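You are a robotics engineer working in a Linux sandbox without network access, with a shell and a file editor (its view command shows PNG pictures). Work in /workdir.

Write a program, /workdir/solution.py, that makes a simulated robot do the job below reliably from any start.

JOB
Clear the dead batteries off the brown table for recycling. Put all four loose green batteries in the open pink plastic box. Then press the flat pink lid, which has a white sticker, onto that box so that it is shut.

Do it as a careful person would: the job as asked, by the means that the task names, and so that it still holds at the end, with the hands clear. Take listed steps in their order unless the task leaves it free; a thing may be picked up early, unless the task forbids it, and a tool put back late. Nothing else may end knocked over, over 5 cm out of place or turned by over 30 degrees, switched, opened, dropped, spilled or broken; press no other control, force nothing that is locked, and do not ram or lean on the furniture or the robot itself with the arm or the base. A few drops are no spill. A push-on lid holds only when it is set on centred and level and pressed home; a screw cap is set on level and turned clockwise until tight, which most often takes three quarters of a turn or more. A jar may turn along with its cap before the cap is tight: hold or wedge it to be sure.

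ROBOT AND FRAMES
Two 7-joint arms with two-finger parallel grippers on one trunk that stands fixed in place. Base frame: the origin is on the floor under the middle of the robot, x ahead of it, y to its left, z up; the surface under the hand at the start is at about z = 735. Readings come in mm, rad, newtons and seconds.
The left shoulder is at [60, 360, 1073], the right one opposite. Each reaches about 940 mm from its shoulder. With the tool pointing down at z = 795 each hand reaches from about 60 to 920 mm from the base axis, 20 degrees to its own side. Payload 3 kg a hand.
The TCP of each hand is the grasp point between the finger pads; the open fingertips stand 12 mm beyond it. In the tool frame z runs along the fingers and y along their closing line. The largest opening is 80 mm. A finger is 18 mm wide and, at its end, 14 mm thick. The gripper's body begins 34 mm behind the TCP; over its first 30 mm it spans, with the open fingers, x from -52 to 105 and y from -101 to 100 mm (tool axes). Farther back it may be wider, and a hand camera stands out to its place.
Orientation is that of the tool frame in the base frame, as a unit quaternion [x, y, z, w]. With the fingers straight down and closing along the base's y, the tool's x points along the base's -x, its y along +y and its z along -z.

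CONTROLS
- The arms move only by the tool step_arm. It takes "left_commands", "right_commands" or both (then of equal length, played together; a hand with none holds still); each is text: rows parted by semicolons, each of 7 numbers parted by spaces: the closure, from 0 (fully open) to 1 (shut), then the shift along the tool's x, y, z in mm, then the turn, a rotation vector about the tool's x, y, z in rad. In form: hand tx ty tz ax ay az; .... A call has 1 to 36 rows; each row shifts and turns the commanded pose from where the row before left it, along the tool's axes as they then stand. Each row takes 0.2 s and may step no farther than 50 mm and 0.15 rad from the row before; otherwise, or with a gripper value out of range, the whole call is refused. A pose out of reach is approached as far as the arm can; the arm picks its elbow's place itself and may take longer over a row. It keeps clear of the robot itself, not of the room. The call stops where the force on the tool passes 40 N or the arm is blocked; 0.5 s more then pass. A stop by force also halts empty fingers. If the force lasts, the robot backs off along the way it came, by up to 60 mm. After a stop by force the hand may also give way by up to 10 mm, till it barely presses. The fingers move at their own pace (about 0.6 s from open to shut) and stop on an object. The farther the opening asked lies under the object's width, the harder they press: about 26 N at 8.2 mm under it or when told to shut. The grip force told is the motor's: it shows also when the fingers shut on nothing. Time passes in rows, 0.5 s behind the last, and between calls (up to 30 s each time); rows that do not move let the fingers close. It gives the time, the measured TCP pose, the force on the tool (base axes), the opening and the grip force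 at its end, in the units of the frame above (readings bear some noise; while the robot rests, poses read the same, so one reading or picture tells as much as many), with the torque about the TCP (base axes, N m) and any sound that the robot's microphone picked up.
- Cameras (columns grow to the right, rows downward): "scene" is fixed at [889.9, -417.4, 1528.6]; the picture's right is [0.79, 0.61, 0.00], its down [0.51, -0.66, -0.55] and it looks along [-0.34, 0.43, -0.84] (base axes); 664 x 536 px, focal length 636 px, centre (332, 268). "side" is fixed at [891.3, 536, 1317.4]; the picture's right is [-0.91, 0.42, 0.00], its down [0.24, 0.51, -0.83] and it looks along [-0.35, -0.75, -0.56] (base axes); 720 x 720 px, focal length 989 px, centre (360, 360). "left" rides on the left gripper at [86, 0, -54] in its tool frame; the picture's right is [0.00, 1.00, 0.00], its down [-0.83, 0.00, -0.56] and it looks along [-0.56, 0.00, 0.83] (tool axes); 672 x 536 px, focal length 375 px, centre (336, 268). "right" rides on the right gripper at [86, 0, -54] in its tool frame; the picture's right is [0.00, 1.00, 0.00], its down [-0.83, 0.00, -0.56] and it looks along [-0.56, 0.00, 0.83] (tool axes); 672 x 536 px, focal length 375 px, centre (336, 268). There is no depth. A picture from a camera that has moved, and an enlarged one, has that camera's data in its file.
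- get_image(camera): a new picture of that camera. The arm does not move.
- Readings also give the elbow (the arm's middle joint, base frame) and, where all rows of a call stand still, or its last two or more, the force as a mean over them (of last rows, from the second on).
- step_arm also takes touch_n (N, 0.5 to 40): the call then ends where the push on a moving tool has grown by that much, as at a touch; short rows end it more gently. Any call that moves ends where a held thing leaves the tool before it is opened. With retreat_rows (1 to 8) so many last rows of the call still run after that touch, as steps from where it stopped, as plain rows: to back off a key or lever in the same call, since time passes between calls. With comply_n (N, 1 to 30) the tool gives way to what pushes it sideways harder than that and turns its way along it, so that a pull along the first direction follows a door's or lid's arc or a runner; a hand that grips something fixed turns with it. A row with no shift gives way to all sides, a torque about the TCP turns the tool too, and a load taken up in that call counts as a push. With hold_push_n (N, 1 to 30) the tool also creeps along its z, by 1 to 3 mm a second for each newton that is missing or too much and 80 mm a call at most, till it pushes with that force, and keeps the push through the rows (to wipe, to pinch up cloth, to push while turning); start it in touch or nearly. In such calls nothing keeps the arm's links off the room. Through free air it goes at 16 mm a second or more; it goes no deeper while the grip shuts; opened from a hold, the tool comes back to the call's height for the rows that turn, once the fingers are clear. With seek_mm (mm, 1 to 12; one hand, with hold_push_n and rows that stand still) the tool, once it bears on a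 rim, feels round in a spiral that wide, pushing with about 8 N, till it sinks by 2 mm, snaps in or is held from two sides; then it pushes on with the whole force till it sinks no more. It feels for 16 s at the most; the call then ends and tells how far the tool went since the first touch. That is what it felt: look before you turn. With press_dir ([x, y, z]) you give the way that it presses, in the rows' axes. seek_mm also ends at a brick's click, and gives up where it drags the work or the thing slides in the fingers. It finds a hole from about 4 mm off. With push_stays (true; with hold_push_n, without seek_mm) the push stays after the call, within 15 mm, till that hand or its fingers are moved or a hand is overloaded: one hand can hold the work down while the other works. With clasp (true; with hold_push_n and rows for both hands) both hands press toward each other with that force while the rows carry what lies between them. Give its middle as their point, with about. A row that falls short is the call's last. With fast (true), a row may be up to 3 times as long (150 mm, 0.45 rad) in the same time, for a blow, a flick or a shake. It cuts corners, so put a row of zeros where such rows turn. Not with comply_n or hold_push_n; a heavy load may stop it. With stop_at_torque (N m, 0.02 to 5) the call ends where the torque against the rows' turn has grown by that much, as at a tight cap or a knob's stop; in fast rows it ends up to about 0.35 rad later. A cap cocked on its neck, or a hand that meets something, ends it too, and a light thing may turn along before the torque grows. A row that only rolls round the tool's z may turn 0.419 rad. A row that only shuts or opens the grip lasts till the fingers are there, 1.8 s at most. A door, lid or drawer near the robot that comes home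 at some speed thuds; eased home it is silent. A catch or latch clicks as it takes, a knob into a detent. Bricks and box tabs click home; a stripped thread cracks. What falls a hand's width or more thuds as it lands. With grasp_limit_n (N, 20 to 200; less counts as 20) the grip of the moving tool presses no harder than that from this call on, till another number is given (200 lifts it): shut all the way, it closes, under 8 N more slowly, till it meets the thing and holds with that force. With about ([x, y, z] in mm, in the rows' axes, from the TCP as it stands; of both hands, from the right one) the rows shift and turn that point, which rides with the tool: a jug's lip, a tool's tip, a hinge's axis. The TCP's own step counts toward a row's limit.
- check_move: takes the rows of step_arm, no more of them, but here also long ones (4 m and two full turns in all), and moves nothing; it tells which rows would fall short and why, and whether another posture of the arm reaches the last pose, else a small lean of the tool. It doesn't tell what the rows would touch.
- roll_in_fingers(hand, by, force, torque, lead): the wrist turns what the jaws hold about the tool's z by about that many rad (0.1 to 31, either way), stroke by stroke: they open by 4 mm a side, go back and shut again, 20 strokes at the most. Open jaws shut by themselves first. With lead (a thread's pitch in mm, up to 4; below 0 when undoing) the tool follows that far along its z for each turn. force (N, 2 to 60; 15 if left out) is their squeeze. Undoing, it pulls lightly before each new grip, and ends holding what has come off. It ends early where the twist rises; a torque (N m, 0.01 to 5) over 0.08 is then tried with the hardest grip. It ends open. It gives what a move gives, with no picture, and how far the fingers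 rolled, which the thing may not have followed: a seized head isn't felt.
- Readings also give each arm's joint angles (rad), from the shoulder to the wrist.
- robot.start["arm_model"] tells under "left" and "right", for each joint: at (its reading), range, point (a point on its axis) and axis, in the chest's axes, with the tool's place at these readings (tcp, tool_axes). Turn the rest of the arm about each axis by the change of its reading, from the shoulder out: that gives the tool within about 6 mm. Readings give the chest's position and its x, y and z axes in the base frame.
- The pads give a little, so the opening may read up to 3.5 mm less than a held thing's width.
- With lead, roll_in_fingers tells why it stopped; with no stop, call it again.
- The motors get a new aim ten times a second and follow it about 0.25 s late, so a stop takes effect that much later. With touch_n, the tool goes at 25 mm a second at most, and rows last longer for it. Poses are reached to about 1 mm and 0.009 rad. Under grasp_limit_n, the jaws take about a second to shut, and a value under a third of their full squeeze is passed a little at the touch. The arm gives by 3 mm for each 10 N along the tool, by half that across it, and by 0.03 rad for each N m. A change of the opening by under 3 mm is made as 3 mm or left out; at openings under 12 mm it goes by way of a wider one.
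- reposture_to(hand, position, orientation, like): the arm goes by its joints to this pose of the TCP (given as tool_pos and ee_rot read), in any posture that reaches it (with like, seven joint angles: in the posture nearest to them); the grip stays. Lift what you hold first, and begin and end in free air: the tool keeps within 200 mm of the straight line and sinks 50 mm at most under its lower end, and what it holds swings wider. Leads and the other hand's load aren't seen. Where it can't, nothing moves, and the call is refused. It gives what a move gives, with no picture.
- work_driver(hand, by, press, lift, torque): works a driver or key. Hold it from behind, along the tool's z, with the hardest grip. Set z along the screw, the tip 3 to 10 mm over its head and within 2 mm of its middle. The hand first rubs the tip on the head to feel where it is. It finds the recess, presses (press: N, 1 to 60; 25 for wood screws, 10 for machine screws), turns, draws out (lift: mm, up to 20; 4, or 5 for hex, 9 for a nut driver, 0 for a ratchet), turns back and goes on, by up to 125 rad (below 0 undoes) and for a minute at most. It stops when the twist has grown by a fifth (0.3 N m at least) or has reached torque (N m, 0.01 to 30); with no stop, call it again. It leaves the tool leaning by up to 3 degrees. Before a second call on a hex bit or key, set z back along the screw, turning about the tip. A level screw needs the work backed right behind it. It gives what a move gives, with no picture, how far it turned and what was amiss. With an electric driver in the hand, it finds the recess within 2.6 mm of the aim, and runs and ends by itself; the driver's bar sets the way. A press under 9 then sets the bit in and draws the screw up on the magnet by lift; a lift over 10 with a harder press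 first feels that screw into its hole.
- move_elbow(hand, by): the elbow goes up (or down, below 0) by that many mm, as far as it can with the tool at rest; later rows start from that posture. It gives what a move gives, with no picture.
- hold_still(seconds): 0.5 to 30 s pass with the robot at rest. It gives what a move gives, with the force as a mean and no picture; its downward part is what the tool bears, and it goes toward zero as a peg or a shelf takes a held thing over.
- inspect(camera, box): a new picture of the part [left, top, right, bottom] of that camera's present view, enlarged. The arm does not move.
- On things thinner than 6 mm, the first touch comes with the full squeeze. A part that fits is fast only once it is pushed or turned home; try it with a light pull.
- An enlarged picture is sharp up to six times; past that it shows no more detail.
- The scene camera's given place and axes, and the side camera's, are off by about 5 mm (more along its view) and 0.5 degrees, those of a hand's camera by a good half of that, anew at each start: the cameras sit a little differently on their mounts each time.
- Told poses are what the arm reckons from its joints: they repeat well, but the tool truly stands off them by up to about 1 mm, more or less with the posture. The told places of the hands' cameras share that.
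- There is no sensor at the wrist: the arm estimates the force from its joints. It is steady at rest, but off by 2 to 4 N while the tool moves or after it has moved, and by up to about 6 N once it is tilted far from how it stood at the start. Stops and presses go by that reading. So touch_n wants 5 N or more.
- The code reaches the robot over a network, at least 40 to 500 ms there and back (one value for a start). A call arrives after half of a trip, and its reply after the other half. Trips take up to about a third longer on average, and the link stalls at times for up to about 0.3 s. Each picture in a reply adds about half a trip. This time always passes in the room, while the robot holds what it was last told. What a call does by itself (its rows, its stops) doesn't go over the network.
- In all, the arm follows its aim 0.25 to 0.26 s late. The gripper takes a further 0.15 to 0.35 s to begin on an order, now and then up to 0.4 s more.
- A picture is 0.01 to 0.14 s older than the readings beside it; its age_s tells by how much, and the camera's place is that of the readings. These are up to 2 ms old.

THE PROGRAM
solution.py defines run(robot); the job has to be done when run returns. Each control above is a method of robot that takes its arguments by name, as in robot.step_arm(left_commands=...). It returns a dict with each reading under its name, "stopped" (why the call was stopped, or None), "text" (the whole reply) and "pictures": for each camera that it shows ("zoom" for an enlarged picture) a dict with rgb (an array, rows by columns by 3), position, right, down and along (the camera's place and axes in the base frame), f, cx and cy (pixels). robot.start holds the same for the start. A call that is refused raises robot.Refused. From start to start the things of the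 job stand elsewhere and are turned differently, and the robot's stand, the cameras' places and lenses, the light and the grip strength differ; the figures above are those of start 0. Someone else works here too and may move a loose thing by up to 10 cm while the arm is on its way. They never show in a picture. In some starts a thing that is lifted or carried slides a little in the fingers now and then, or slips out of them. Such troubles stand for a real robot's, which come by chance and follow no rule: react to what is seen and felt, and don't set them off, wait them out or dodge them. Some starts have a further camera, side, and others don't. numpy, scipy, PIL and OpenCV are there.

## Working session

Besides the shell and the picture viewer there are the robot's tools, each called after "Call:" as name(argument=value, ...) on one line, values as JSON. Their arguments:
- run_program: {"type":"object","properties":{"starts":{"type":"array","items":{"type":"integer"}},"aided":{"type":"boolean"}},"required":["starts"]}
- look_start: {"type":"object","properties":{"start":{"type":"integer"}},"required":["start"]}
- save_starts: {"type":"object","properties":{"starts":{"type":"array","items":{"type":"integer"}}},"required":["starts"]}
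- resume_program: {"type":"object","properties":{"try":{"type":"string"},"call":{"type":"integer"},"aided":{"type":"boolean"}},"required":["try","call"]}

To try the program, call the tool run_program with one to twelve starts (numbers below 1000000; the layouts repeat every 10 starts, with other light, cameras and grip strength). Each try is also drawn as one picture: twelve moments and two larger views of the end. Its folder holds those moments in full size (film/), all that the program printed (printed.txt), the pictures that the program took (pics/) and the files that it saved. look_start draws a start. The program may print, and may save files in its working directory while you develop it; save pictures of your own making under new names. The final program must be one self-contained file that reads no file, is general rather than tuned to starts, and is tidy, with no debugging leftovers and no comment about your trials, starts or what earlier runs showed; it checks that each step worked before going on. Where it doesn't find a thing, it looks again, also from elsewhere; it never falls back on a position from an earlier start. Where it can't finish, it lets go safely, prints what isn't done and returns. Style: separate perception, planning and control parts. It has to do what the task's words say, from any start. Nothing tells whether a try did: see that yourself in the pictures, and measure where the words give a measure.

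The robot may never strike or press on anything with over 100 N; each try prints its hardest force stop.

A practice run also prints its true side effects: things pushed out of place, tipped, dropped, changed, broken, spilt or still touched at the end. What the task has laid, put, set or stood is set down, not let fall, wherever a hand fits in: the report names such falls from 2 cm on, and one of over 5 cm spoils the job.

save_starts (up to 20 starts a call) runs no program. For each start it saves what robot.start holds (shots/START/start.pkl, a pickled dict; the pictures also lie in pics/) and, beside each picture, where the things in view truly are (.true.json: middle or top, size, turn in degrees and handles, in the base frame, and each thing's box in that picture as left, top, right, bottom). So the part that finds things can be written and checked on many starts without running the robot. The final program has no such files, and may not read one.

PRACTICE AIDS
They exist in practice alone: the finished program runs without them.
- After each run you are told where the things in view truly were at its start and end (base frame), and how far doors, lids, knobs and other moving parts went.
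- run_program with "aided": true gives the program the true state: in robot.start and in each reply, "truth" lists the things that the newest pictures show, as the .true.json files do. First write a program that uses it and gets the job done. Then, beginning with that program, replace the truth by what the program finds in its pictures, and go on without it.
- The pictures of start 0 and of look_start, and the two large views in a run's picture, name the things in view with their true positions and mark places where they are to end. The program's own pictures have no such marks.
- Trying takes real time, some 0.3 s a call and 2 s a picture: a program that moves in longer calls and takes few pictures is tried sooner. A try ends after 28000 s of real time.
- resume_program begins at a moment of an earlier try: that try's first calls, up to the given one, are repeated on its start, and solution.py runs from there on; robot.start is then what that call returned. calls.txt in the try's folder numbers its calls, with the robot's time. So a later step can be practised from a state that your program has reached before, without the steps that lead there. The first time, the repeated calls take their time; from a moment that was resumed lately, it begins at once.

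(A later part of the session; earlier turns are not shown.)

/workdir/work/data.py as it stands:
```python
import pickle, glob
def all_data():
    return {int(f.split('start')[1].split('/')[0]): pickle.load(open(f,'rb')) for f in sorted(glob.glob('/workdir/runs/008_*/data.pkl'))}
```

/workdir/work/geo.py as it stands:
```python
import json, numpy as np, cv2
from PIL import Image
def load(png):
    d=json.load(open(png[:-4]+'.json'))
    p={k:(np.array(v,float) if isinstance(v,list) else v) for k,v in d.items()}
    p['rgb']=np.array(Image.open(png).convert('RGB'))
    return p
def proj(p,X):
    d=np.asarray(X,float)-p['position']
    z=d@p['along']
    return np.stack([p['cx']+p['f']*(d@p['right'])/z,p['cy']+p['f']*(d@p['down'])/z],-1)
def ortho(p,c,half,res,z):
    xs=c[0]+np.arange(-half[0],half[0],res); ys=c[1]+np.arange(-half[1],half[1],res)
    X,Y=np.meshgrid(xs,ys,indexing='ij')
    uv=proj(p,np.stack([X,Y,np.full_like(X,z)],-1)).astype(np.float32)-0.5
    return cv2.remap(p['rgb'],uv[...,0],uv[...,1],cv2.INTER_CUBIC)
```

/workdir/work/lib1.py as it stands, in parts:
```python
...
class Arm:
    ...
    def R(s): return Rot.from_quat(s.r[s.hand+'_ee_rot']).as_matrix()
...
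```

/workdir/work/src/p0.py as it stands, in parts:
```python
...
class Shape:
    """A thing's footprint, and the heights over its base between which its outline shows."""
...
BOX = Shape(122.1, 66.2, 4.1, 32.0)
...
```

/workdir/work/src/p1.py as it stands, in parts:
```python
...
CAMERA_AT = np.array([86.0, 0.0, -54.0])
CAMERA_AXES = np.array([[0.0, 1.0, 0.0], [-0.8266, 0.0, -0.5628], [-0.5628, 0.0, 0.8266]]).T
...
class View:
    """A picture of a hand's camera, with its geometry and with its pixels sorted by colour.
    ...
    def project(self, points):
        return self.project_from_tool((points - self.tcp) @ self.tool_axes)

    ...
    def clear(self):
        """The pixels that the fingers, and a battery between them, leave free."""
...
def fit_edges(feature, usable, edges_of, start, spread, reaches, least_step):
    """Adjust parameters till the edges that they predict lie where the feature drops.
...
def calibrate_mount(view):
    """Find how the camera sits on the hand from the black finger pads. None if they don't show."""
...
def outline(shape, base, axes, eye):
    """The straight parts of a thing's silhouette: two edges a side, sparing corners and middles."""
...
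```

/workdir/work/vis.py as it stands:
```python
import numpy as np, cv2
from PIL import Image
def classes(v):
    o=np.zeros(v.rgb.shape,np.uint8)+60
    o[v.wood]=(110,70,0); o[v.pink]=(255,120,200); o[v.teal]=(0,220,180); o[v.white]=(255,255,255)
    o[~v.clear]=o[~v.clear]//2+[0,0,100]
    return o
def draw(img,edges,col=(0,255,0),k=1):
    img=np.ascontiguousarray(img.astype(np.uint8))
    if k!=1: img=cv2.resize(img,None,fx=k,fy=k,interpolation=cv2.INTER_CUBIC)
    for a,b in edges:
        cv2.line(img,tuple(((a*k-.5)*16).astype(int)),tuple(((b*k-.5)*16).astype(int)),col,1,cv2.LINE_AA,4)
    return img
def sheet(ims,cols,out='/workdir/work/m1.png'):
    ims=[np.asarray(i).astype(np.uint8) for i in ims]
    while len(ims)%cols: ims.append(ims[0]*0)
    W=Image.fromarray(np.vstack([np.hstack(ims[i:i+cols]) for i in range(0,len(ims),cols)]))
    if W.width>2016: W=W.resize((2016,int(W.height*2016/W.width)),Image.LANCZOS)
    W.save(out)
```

View /workdir/work/m1.png

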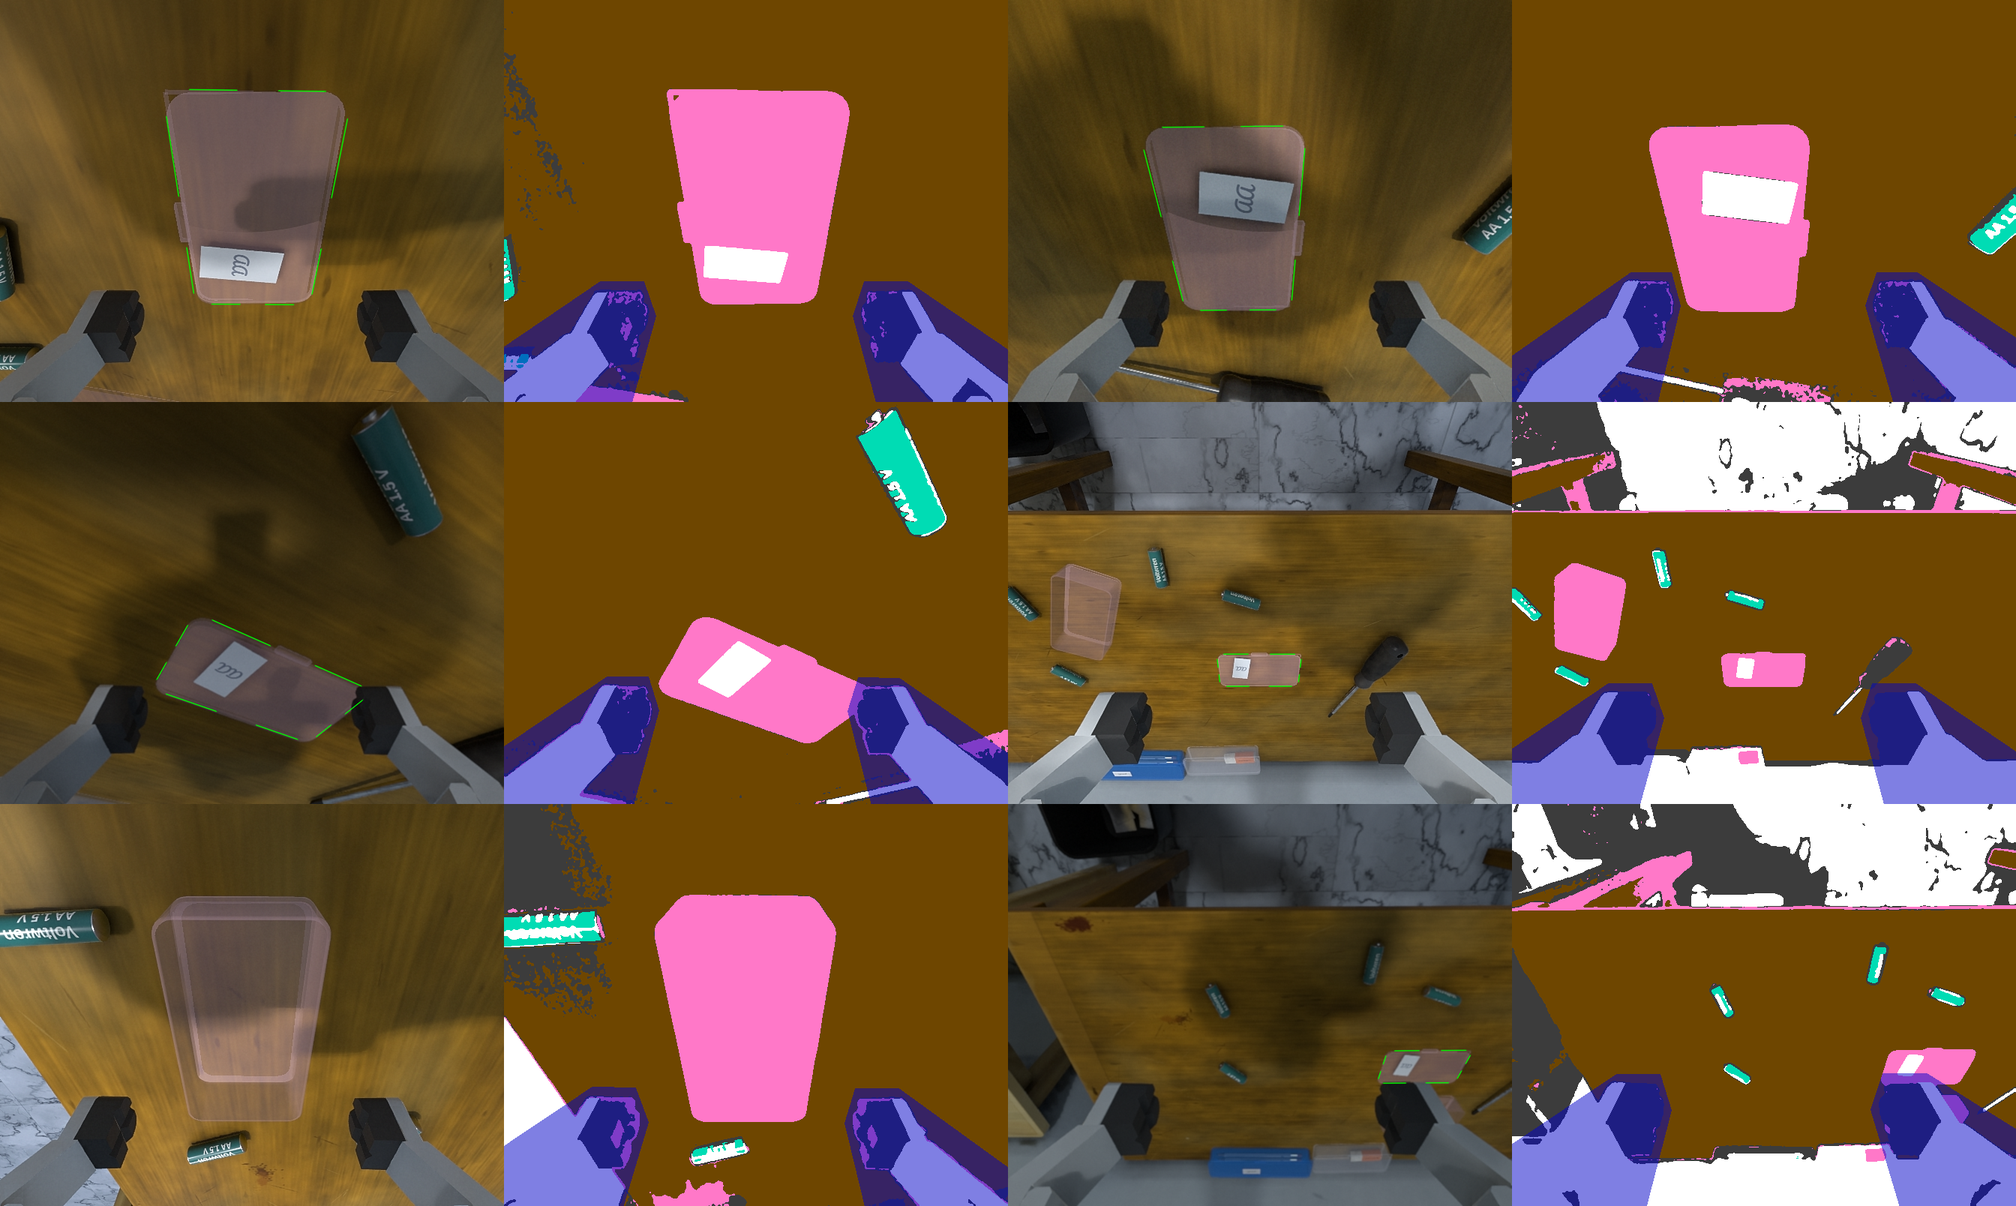

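```bash
cd /workdir/work && python - <<'E'
from PIL import Image
import numpy as np
from vis import sheet
ims=[]
for f in ('018','020','029','035'):
    im=Image.open(f'/workdir/runs/004_start5/pics/{f}_left.png').crop((140,130,550,520)).resize((984,936),Image.BICUBIC)
    ims.append(np.clip(np.array(im)*1.5,0,255))
sheet(ims,2)
E
```

```text
(no output)
```

View /workdir/work/m1.png

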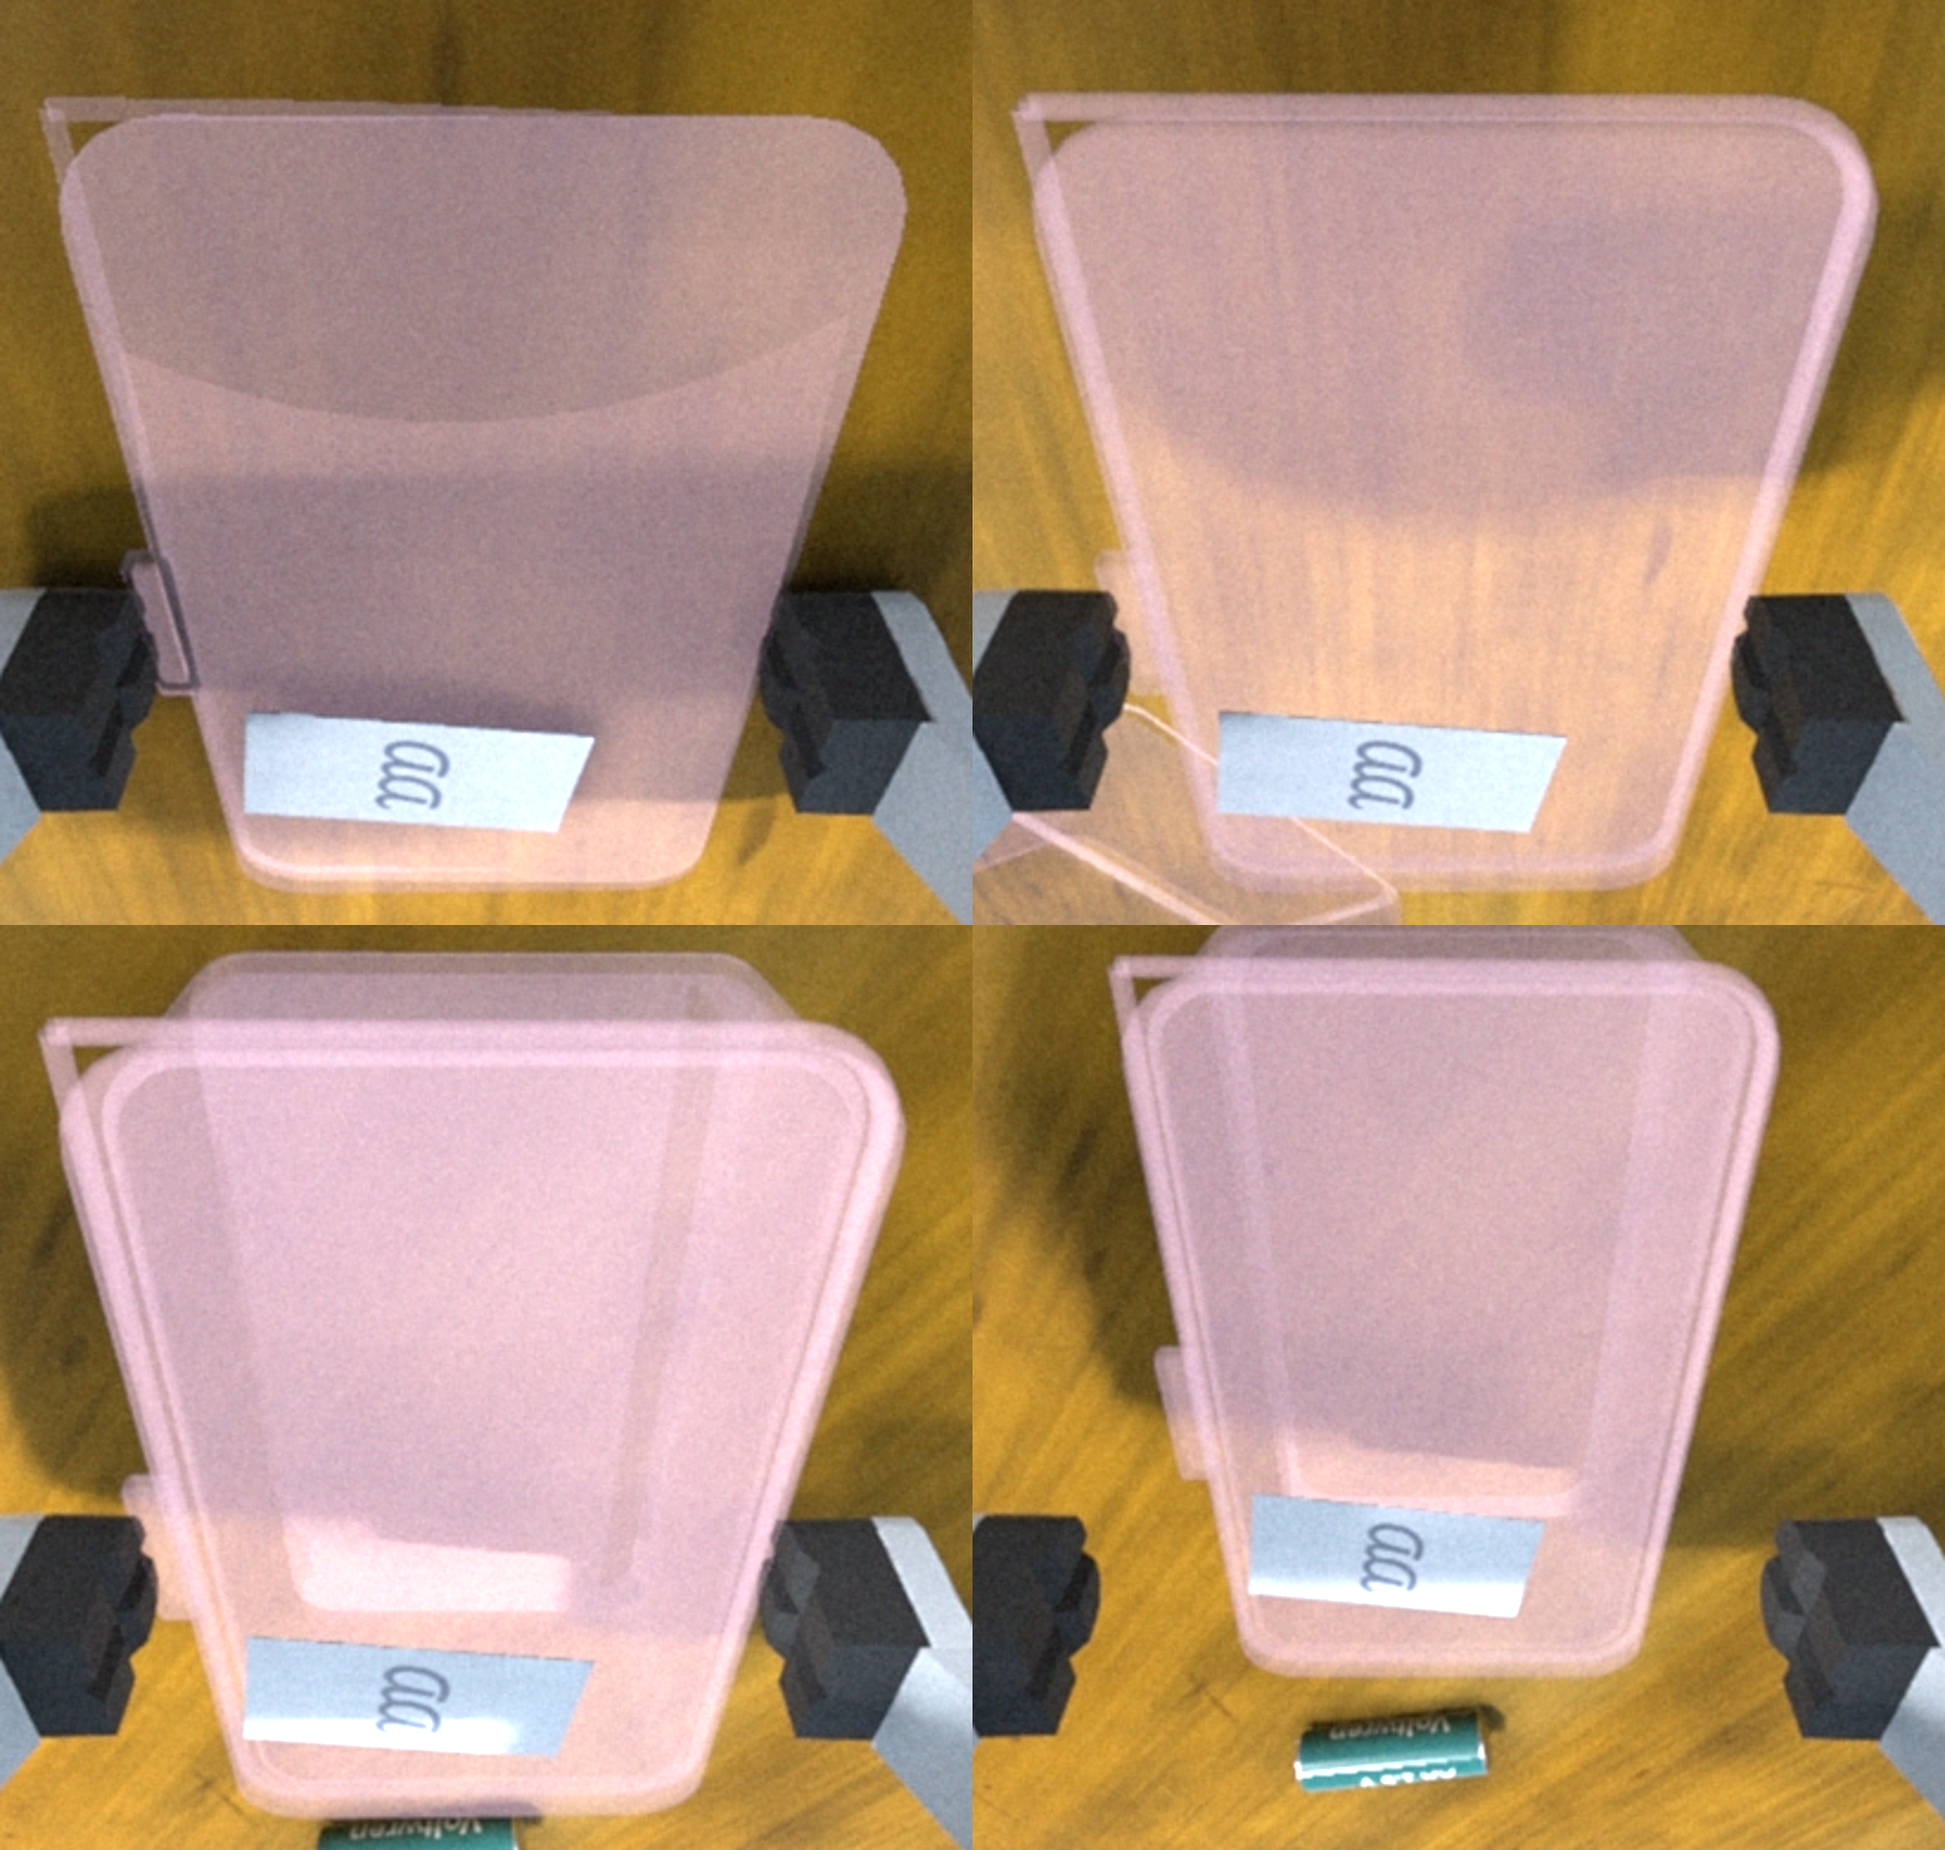

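```bash
cd /workdir/work && cut -c1-200 ../runs/005_start5/printed.txt | head -150; cat ../runs/005_start5/calls.txt | tr '\n' ';' | cut -c1-600
```

```text
still left cmd [727.9 200.6 803.7] err [ 0.1 -0.1  0. ] [ 0.08 -0.08  0.  ] stopped  F [0.0, 0.6, -0.6] M [0.07, -0.04, -0.14] gap 72.7 37.1 t 21.1 []
==== offset 0 6
move left cmd [665.4  35.2 787. ] err [-0.2 -0.3  0.1] [ 0.16  0.05 -0.39] stopped  F [0.8, 0.5, 0.8] M [0.06, 0.14, -0.04] gap 72.7 37.0 t 22.9 []
touch left cmd [665.4  35.2 770. ] err [ 0.1 -0.6 10.2] [0.16 0.05 0.03] stopped stopped in row 8 (left hand): the force on the tool changed  F [0.6, -0.2, 1.8] M [0.14, -0.03, -0.11] gap 72.7 36.9 t 
push5 left cmd [665.5  34.6 780.2] err [-0.1  0.5 -0.1] [-0.26  0.01  0.  ] stopped  F [-0.1, -0.3, 4.6] M [0.12, -0.07, -0.1] gap 72.7 37.0 t 27.3 []
push8 left cmd [665.4  35.1 780.1] err [ 0.1 -0.1 -0.1] [ 0.1  -0.05 -0.  ] stopped  F [0.8, -0.4, 7.8] M [0.15, -0.01, -0.09] gap 72.7 37.3 t 29.5 []
push12 left cmd [665.5  35.  780. ] err [ 0.9 -0.7 -0.2] [-0.05 -0.1   0.  ] stopped  F [0.4, -0.1, 11.5] M [0.19, 0.04, -0.12] gap 72.7 36.3 t 31.7 []
push16 left cmd [666.4  34.3 779.8] err [ 0.5 -0.2 -0.1] [0. 0. 0.] stopped  F [-0.5, -0.3, 16.4] M [0.19, 0.04, -0.13] gap 72.7 37.4 t 33.9 []
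    TRUTH box lid [667.0, 34.0, 768.0] -57.0 1 [765.0, 771.0]
    TRUTH plastic box [664.0, 32.0, 751.0] 123.0 0 [735.0, 767.0]
move left cmd [666.9  34.1 797.7] err [-2.   1.6 -8.9] [0. 0. 0.] stopped  F [0.7, -0.1, 0.6] M [0.08, 0.03, -0.09] gap 72.7 36.6 t 34.9 []
still left cmd [666.9  34.1 797.7] err [-1.9  1.3 -8.5] [0. 0. 0.] stopped  F [0.5, -0.2, 0.8] M [0.1, 0.01, -0.08] gap 72.7 36.4 t 35.7 []
==== offset 0 4.5
move left cmd [666.1  33.4 787. ] err [ 0.5 -0.6  0.7] [-0.11 -0.2   0.03] stopped  F [0.9, -0.1, 1.0] M [0.01, 0.07, -0.04] gap 72.7 37.0 t 36.7 []
touch left cmd [666.1  33.4 770. ] err [ 0.4 -0.9 10.1] [-0.05 -0.1   0.03] stopped stopped in row 7 (left hand): the force on the tool changed  F [0.7, 0.5, 1.4] M [-0.04, 0.17, -0.04] gap 72.7 36.7 
push5 left cmd [666.5  32.5 780.1] err [ 0.1  0.2 -0.1] [-0.16 -0.05 -0.  ] stopped  F [0.8, -0.4, 4.5] M [0.02, 0.24, -0.03] gap 72.7 37.0 t 40.9 []
push8 left cmd [666.6  32.7 780. ] err [0.2 0.1 0. ] [0. 0. 0.] stopped  F [0.4, 0.3, 7.7] M [0.01, 0.28, -0.03] gap 72.7 37.3 t 43.1 []
push12 left cmd [666.8  32.8 780. ] err [ 0.3 -0.3 -0.2] [0. 0. 0.] stopped  F [0.3, 1.2, 12.9] M [0.05, 0.34, -0.04] gap 72.7 37.1 t 45.4 []
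push16 left cmd [667.1  32.5 779.8] err [ 0.8 -0.4 -0.1] [-0.05 -0.1   0.  ] stopped  F [0.8, 0.2, 14.4] M [-0.01, 0.31, -0.03] gap 72.7 37.0 t 47.6 []
    TRUTH box lid [668.0, 32.0, 768.0] -57.0 1 [766.0, 771.0]
    TRUTH plastic box [664.0, 31.0, 751.0] 123.0 0 [735.0, 767.0]
move left cmd [667.9  32.1 797.7] err [-2.1  0.9 -8.7] [0.21 0.15 0.  ] stopped  F [-0.2, 0.5, -0.4] M [-0.01, 0.02, -0.06] gap 72.7 37.2 t 48.7 []
still left cmd [667.9  32.1 797.7] err [-2.1  0.8 -8.5] [ 0.05  0.1  -0.  ] stopped  F [0.0, 0.4, -0.1] M [0.0, 0.04, -0.06] gap 72.7 36.7 t 49.5 []
==== offset 0 3.5
move left cmd [665.3  32.8 787. ] err [ 0.  -0.3  0.5] [0.31 0.09 0.03] stopped  F [-0.2, 0.6, -0.8] M [-0.01, 0.06, -0.06] gap 72.7 36.7 t 50.5 []
touch left cmd [665.3  32.8 770. ] err [ 0.7 -0.5 10.3] [ 0.05 -0.16  0.03] stopped stopped in row 8 (left hand): the force on the tool changed  F [0.9, 1.4, -0.4] M [-0.08, 0.2, -0.01] gap 72.7 36.6 
push5 left cmd [666.   32.3 780.3] err [ 0.6  0.2 -0.2] [-0.04  0.41  0.  ] stopped  F [0.1, 1.2, 5.0] M [-0.27, 0.1, -0.05] gap 72.7 36.8 t 55.0 []
push8 left cmd [666.6  32.5 780.1] err [ 0.2 -0.2 -0.1] [ 0.05 -0.16 -0.  ] stopped  F [0.1, 1.8, 8.4] M [-0.22, 0.13, -0.04] gap 72.7 36.9 t 57.2 []
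push12 left cmd [666.8  32.3 780. ] err [ 0.7 -0.4 -0.1] [0. 0. 0.] stopped  F [-0.1, 1.9, 11.8] M [-0.18, 0.18, -0.04] gap 72.7 37.0 t 59.4 []
push16 left cmd [667.5  31.9 779.9] err [ 0.3  0.  -0.2] [0. 0. 0.] stopped  F [-0.6, 1.7, 15.2] M [-0.15, 0.23, -0.05] gap 72.7 36.7 t 61.6 []
    TRUTH box lid [668.0, 32.0, 768.0] -57.0 1 [765.0, 771.0]
    TRUTH plastic box [666.0, 31.0, 751.0] 123.0 0 [735.0, 767.0]
move left cmd [667.8  31.9 797.7] err [-2.3  1.8 -9.6] [ 0.31  0.09 -0.  ] stopped  F [-0.2, 2.1, -0.9] M [-0.08, 0.09, -0.05] gap 72.7 37.3 t 62.5 []
still left cmd [667.8  31.9 797.7] err [-2.   0.9 -9.4] [ 0.37  0.19 -0.  ] stopped  F [0.2, 2.1, -0.8] M [-0.11, 0.08, -0.09] gap 72.7 37.0 t 63.3 []
==== offset 0 2.5
move left cmd [666.4  31.3 787. ] err [-0.2  0.5  0.3] [0.   0.   0.03] stopped  F [-0.5, 1.5, 0.0] M [0.01, 0.08, -0.11] gap 72.7 36.6 t 64.3 []
touch left cmd [666.4  31.3 770. ] err [ 0.5 -0.4 10.2] [-0.1   0.05  0.03] stopped stopped in row 8 (left hand): the force on the tool changed  F [-0.2, 1.8, -0.1] M [-0.07, -0.03, 0.06] gap 72.7 36.
push5 left cmd [666.9  30.9 780.2] err [ 0.2  0.4 -0.1] [0. 0. 0.] stopped  F [-0.9, 1.5, 4.3] M [-0.08, 0.02, 0.06] gap 72.7 37.2 t 68.7 []
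push8 left cmd [667.1  31.3 780.1] err [ 0.1 -0.3 -0.2] [ 0.1  -0.05 -0.  ] stopped  F [-2.9, 2.6, 9.8] M [-0.06, 0.08, 0.06] gap 72.7 36.9 t 70.9 []
push12 left cmd [667.2  31.  779.9] err [ 0.7 -0.5 -0.2] [-0.05 -0.1   0.  ] stopped  F [-1.2, 2.6, 11.0] M [-0.05, 0.09, 0.06] gap 72.7 37.1 t 73.1 []
push16 left cmd [667.9  30.5 779.7] err [ 0.5 -0.4 -0.1] [-0.16 -0.05 -0.  ] stopped  F [-1.5, 2.3, 15.8] M [-0.13, 0.09, 0.06] gap 72.7 37.3 t 75.3 []
    TRUTH box lid [669.0, 30.0, 768.0] -57.0 1 [766.0, 770.0]
    TRUTH plastic box [666.0, 30.0, 751.0] 123.0 0 [735.0, 767.0]
move left cmd [668.4  30.1 797.6] err [ -2.2   1.5 -10.1] [ 0.21  0.15 -0.  ] stopped  F [0.3, 1.1, -0.5] M [-0.03, 0.07, -0.06] gap 72.7 36.8 t 76.3 []
still left cmd [668.4  30.1 797.6] err [-2.1  1.3 -9.8] [ 0.21  0.15 -0.  ] stopped  F [0.1, 1.1, -0.7] M [-0.02, 0.05, -0.07] gap 72.7 36.9 t 77.1 []
==== offset 0 1.5
move left cmd [665.6  30.7 787. ] err [-0.3  0.2  0.9] [0.   0.   0.03] stopped  F [0.6, 1.2, -0.8] M [0.0, 0.07, -0.02] gap 72.7 36.7 t 78.1 []
touch left cmd [665.6  30.7 770. ] err [ 0.7 -0.7 11.2] [ 0.04 -0.41  0.03] stopped stopped in row 8 (left hand): the force on the tool changed  F [-0.1, 1.1, 1.0] M [-0.11, 0.02, -0.08] gap 72.7 36.8
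push5 left cmd [666.3  30.  781.2] err [ 0.3  0.  -0.2] [-0.2   0.11 -0.  ] stopped  F [-0.5, 1.6, 5.2] M [0.04, -0.14, -0.07] gap 72.7 36.9 t 82.5 []
push8 left cmd [666.6  30.  781. ] err [-0.2 -0.1 -0.3] [ 0.05 -0.16  0.  ] stopped  F [0.4, 1.5, 8.7] M [0.09, -0.09, -0.04] gap 72.7 37.1 t 84.7 []
push12 left cmd [666.4  29.9 780.7] err [ 0.2 -0.3 -0.3] [-0.26  0.01 -0.  ] stopped  F [-0.5, 2.2, 12.0] M [0.03, -0.04, -0.04] gap 72.7 37.2 t 86.9 []
push16 left cmd [666.6  29.6 780.4] err [ 0.4 -0.3 -0.8] [ 0.2  -0.11  0.  ] stopped  F [-1.8, 2.9, 16.6] M [0.16, -0.05, -0.01] gap 72.7 36.6 t 89.1 ['heard: snap']
    TRUTH box lid [667.0, 29.0, 768.0] -57.0 0 [766.0, 770.0]
    TRUTH plastic box [669.0, 30.0, 751.0] 122.0 0 [735.0, 767.0]
open left cmd [667.   29.3 779.6] err [-0.3  0.   0.2] [0. 0. 0.] stopped  F [0.5, 1.7, 0.3] M [-0.12, 0.09, -0.05] gap 79.9 0.1 t 91.3 []
move left cmd [667.   29.3 819.6] err [ -1.2   1.9 -10. ] [-0.14  0.47 -0.  ] stopped  F [1.1, 2.2, -0.2] M [-0.16, 0.17, -0.06] gap 79.9 0.1 t 92.1 []
still left cmd [667.   29.3 819.6] err [-0.7  1.1 -8.6] [-0.14  0.47 -0.  ] stopped  F [0.4, 1.7, 0.9] M [-0.1, 0.16, -0.08] gap 79.9 0.0 t 92.9 []
    TRUTH box lid [667.0, 29.0, 768.0] -57.0 0 [766.0, 770.0]
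    TRUTH plastic box [668.0, 30.0, 751.0] 122.0 0 [735.0, 767.0]
move left cmd [668.  30. 790.] err [-0.2 -0.2 -0.6] [ 0.26  0.25 -0.23] stopped  F [-0.3, 0.7, 0.5] M [-0.01, 0.03, -0.05] gap 0.0 25.2 t 94.4 []
still left cmd [668.  30. 790.] err [-0.3 -0.2 -0.6] [ 0.26  0.25 -0.23] stopped  F [-0.6, 0.7, 0.5] M [-0.02, 0.0, -0.05] gap 0.0 25.5 t 95.6 []
touch left cmd [668.  30. 770.] err [ 0.4 -0.5 12.7] [ 0.26  0.25 -0.23] stopped stopped in row 9 (left hand): the force on the tool changed  F [-0.3, 0.5, 0.4] M [0.03, -0.05, 0.0] gap 0.0 25.5 t 98.
push10 left cmd [668.4  29.5 782.7] err [ 0.4 -0.2 -0.3] [-0.22 -0.4  -0.1 ] stopped  F [-1.5, 2.0, 10.3] M [0.0, -0.06, -0.01] gap 0.0 25.2 t 100.2 []
    TRUTH box lid [668.0, 29.0, 768.0] -57.0 0 [766.0, 770.0]
    TRUTH plastic box [670.0, 30.0, 751.0] 122.0 0 [735.0, 767.0]
push15 left cmd [668.8  29.3 782.4] err [ 0.4 -0.1 -0.2] [-0.05 -0.1  -0.  ] stopped  F [-2.0, 1.2, 13.6] M [0.02, -0.03, 0.0] gap 0.0 25.9 t 102.5 []
    TRUTH box lid [668.0, 28.0, 768.0] -57.0 0 [766.0, 770.0]
    TRUTH plastic box [670.0, 29.0, 751.0] 122.0 0 [735.0, 767.0]
push20 left cmd [669.2  29.2 782.2] err [ 0.6 -0.4 -0.2] [-0.11 -0.2  -0.  ] stopped  F [-1.9, 2.5, 18.8] M [0.07, 0.0, -0.01] gap 0.0 25.6 t 104.9 []
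    TRUTH box lid [669.0, 28.0, 768.0] -57.0 0 [766.0, 770.0]
    TRUTH plastic box [671.0, 29.0, 751.0] 122.0 0 [735.0, 767.0]
push25 left cmd [669.8  28.8 782. ] err [ 0.8 -0.6 -0.1] [-0.06 -0.1   0.1 ] stopped  F [-3.0, 2.3, 25.2] M [0.06, 0.02, 0.0] gap 0.0 25.2 t 107.3 []
    TRUTH box lid [670.0, 27.0, 768.0] -57.0 0 [766.0, 770.0]
    TRUTH plastic box [672.0, 29.0, 751.0] 122.0 0 [735.0, 767.0]
push30 left cmd [670.6  28.2 781.9] err [ 0.9 -0.5 -0.1] [-0.16 -0.05 -0.  ] stopped  F [-3.4, 1.9, 30.0] M [0.06, 0.05, 0.0] gap 0.0 25.3 t 109.6 []
    TRUTH box lid [671.0, 27.0, 768.0] -57.0 0 [766.0, 770.0]
    TRUTH plastic box [673.0, 28.0, 751.0] 122.0 0 [735.0, 767.0]
move left cmd [671.5  27.7 831.8] err [ -3.8   2.5 -17.4] [ 0.33  0.6  -0.1 ] stopped  F [0.2, 2.7, -0.2] M [-0.23, 0.11, -0.03] gap 0.0 25.9 t 110.8 []
    TRUTH box lid [670.0, 27.0, 768.0] -57.0 0 [766.0, 770.0]
    TRUTH plastic box [672.0, 28.0, 751.0] 122.0 0 [735.0, 767.0]
1 2.4 s step_arm;2 5.4 s step_arm;3 6.2 s step_arm;4 7.8 s step_arm;5 8.9 s step_arm;6 10.1 s step_arm;7 10.2 s get_image;8 12.3 s step_arm;9 13.5 s step_arm;10 14.3 s step_arm;11 15.5 s step_arm;12 15.6 s get_image;13 17.1 s step_arm;14 18.4 s step_arm;15 18.5 s get_image;16 19.9 s step_arm;17 20.0 s get_image;18 21.1 s step_arm;19 21.2 s get_image;20 22.9 s step_arm;21 25.1 s step_arm;22 27.3 s step_arm;23 29.5 s step_arm;24 31.7 s step_arm;25 33.9 s step_arm;26 34.0 s get_image;27 34.9 s step_arm;28 35.7 s step_arm;29 35.8 s get_image;30 36.7 s step_arm;31 38.7 s step_arm;32 40.9 s step_arm
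```

```bash
cd /workdir/work && cat > t3.py <<'E'
from test1 import *
from vis import *
import geo, glob
def loadview(png,mount,gap,told_off=None):
    p=geo.load(png); A=np.column_stack([p['right'],p['down'],p['along']]); R=A@CAMERA_AXES.T
    return View(p,p['position']-R@CAMERA_AT,gap,mount)
v0=loadview('/workdir/runs/004_start5/pics/008_left.png',np.zeros(6),79.9); m=calibrate_mount(v0); print(m, v0.tcp)
def fit6(v,shape,p0,spread,free_shape=False,reaches=(12,6,3),usable=None,least=0.02):
    def e(p):
        sh=replace(shape,low=p[6],high=p[7],length=p[8],width=p[9])
        return v.project(outline(sh,p[:3],Rotation.from_euler('ZYX',p[3:6]).as_matrix(),v.eye))
    p,a,b=fit_edges(v.blueness,v.clear if usable is None else usable,e,np.r_[p0,shape.low,shape.high,shape.length,shape.width],np.r_[spread,[3,3,1e-3,1e-3] if free_shape else [1e-3]*4],reaches,least)
    return p,a,b,e(p)
ims=[]
L=Shape(126.3,70.3,-3,2)
def pp(t,p,a,b): print(t,p[:3].round(2),np.degrees(p[3:6]).round(2),p[6:8].round(2),a.round(1),b.round(1))
for f,gap,p0,sp,fs in(('004_start5/pics/035',79.9,[662,32,767,math.radians(123),0,0],[5,5,.01,.1,.001,.001],True),
                   ('004_start5/pics/049',79.9,[678,37,767,math.radians(123),0,0],[5,5,.01,.1,.001,.001],True),
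                   ('004_start5/pics/020',72.7,[730,200,790,math.radians(90),0,0],[5,5,5,.1,.1,.1],False),
                   ('004_start5/pics/022',72.7,[662,33,787,math.radians(123),0,0],[5,5,5,.1,.1,.1],False),
                   ('004_start5/pics/026',72.7,[661,33,772,math.radians(123),0,0],[5,5,5,.1,.1,.1],False),
                   ('004_start5/pics/029',72.7,[661,33,768,math.radians(123),0,0],[5,5,5,.1,.1,.1],False),
                   ('004_start5/pics/008',79.9,[730,200,735,math.radians(90),0,0],[5,5,5,.1,.1,.1],False),
                   ('004_start5/pics/018',72.7,[730,200,735,math.radians(90),0,0],[5,5,5,.1,.1,.1],False),
                   ):
    v=loadview(f'/workdir/runs/{f}_left.png',m,gap)
    p,a,b,e=fit6(v,L if p0[2]>740 else replace(L,low=0),p0,sp,fs); pp(f+str(v.tcp.round(1)),p,a,b)
    im=draw(v.rgb,e)
    if f[-3:] in('022','026'):
        us=v.clear.astype(np.uint8)
        c=v.project(p[:3]+np.array([[sx*62,sy*34,0] for sx,sy in((1,1),(-1,1),(-1,-1),(1,-1))])@Rotation.from_euler('ZYX',p[3:6]).as_matrix().T)
        cv2.polylines(us,[c.astype(np.int32)],True,0,22)
        p,a,b,e=fit6(v,BOX,[662,33,735,math.radians(123),0,0],[5,5,.01,.1,.001,.001],usable=us,least=0.008); pp('   box',p,a,b)
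        ims.append(draw(np.dstack([np.clip(v.blueness*250*(0.5+0.5*us),0,255)]*3),e))
    ims.append(im)
sheet(ims,3)
E
python t3.py
```

```text
[ 8.59666740e-01 -7.50450171e-01 -1.71769095e+00 -2.32947957e-04
 -1.51073048e-03 -4.03478679e-03] [727.87791128 199.5844818  757.3168274 ]
004_start5/pics/035[659.3  32.3 806.6] [662.88  30.29 767.  ] [ 1.2274e+02 -2.0000e-02  1.0000e-02] [-24.02   5.02] [1. 1. 1. 1. 1. 1. 1. 1.] [1. 1. 1. 1. 1. 1. 1. 1.]
004_start5/pics/049[660.9  33.8 815.9] [678.2   35.14 767.  ] [ 1.2277e+02 -1.0000e-02  0.0000e+00] [-22.64   5.09] [1. 1. 1. 1. 1. 1. 1. 1.] [1. 1. 1. 1. 1. 1. 1. 1.]
004_start5/pics/020[727.8 200.2 805.2] [729.86 199.51 792.61] [89.67  0.32  1.06] [-3.  2.] [1.  1.  1.  1.  1.  1.  0.7 1. ] [1.  1.  1.  0.1 0.8 1.  0.8 1. ]
004_start5/pics/022[659.4  32.1 801.7] [661.35  32.51 789.08] [ 1.2206e+02 -3.0000e-02 -2.2000e-01] [-3.  2.] [1.  1.  1.  1.  1.  1.  0.8 1. ] [0.7 0.7 1.  1.  0.3 1.  0.8 1. ]
   box [661.89  31.44 735.  ] [1.2272e+02 1.0000e-02 0.0000e+00] [ 4.1 32. ] [1.  1.  1.  1.  1.  1.  1.  0.9] [1.  1.  0.8 0.8 0.  0.  0.2 0. ]
004_start5/pics/026[659.   31.9 786.6] [660.79  32.27 773.99] [ 1.2251e+02 -4.0000e-02 -4.2000e-01] [-3.  2.] [1.  1.  1.  1.  1.  1.  0.7 1. ] [0.2 0.2 1.  1.  0.  1.  0.8 1. ]
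   box [661.92  31.87 735.  ] [ 1.226e+02 -8.400e-01 -1.000e-02] [ 4.1 32. ] [1.  1.  0.5 0.  1.  1.  0.  0. ] [1.  1.  0.7 0.5 0.9 0.  0.  0.8]
004_start5/pics/029[659.4  31.4 782.9] [659.84  35.24 770.99] [123.19   1.12   0.68] [-3.  2.] [1.  1.  1.  1.  1.  1.  0.6 1. ] [0.6 0.4 0.9 1.  1.  1.  0.  0.8]
004_start5/pics/008[727.9 199.6 757.3] [730.14 198.5  737.06] [8.972e+01 5.000e-02 1.040e+00] [-0.  2.] [1. 1. 1. 1. 1. 1. 1. 1.] [1. 0. 1. 1. 1. 1. 1. 1.]
004_start5/pics/018[728.5 199.5 749.9] [730.52 198.38 737.4 ] [8.97e+01 6.00e-02 9.30e-01] [-0.  2.] [1.  1.  1.  1.  1.  1.  0.8 1. ] [0.8 0.  1.  1.  1.  1.  0.8 1. ]
```

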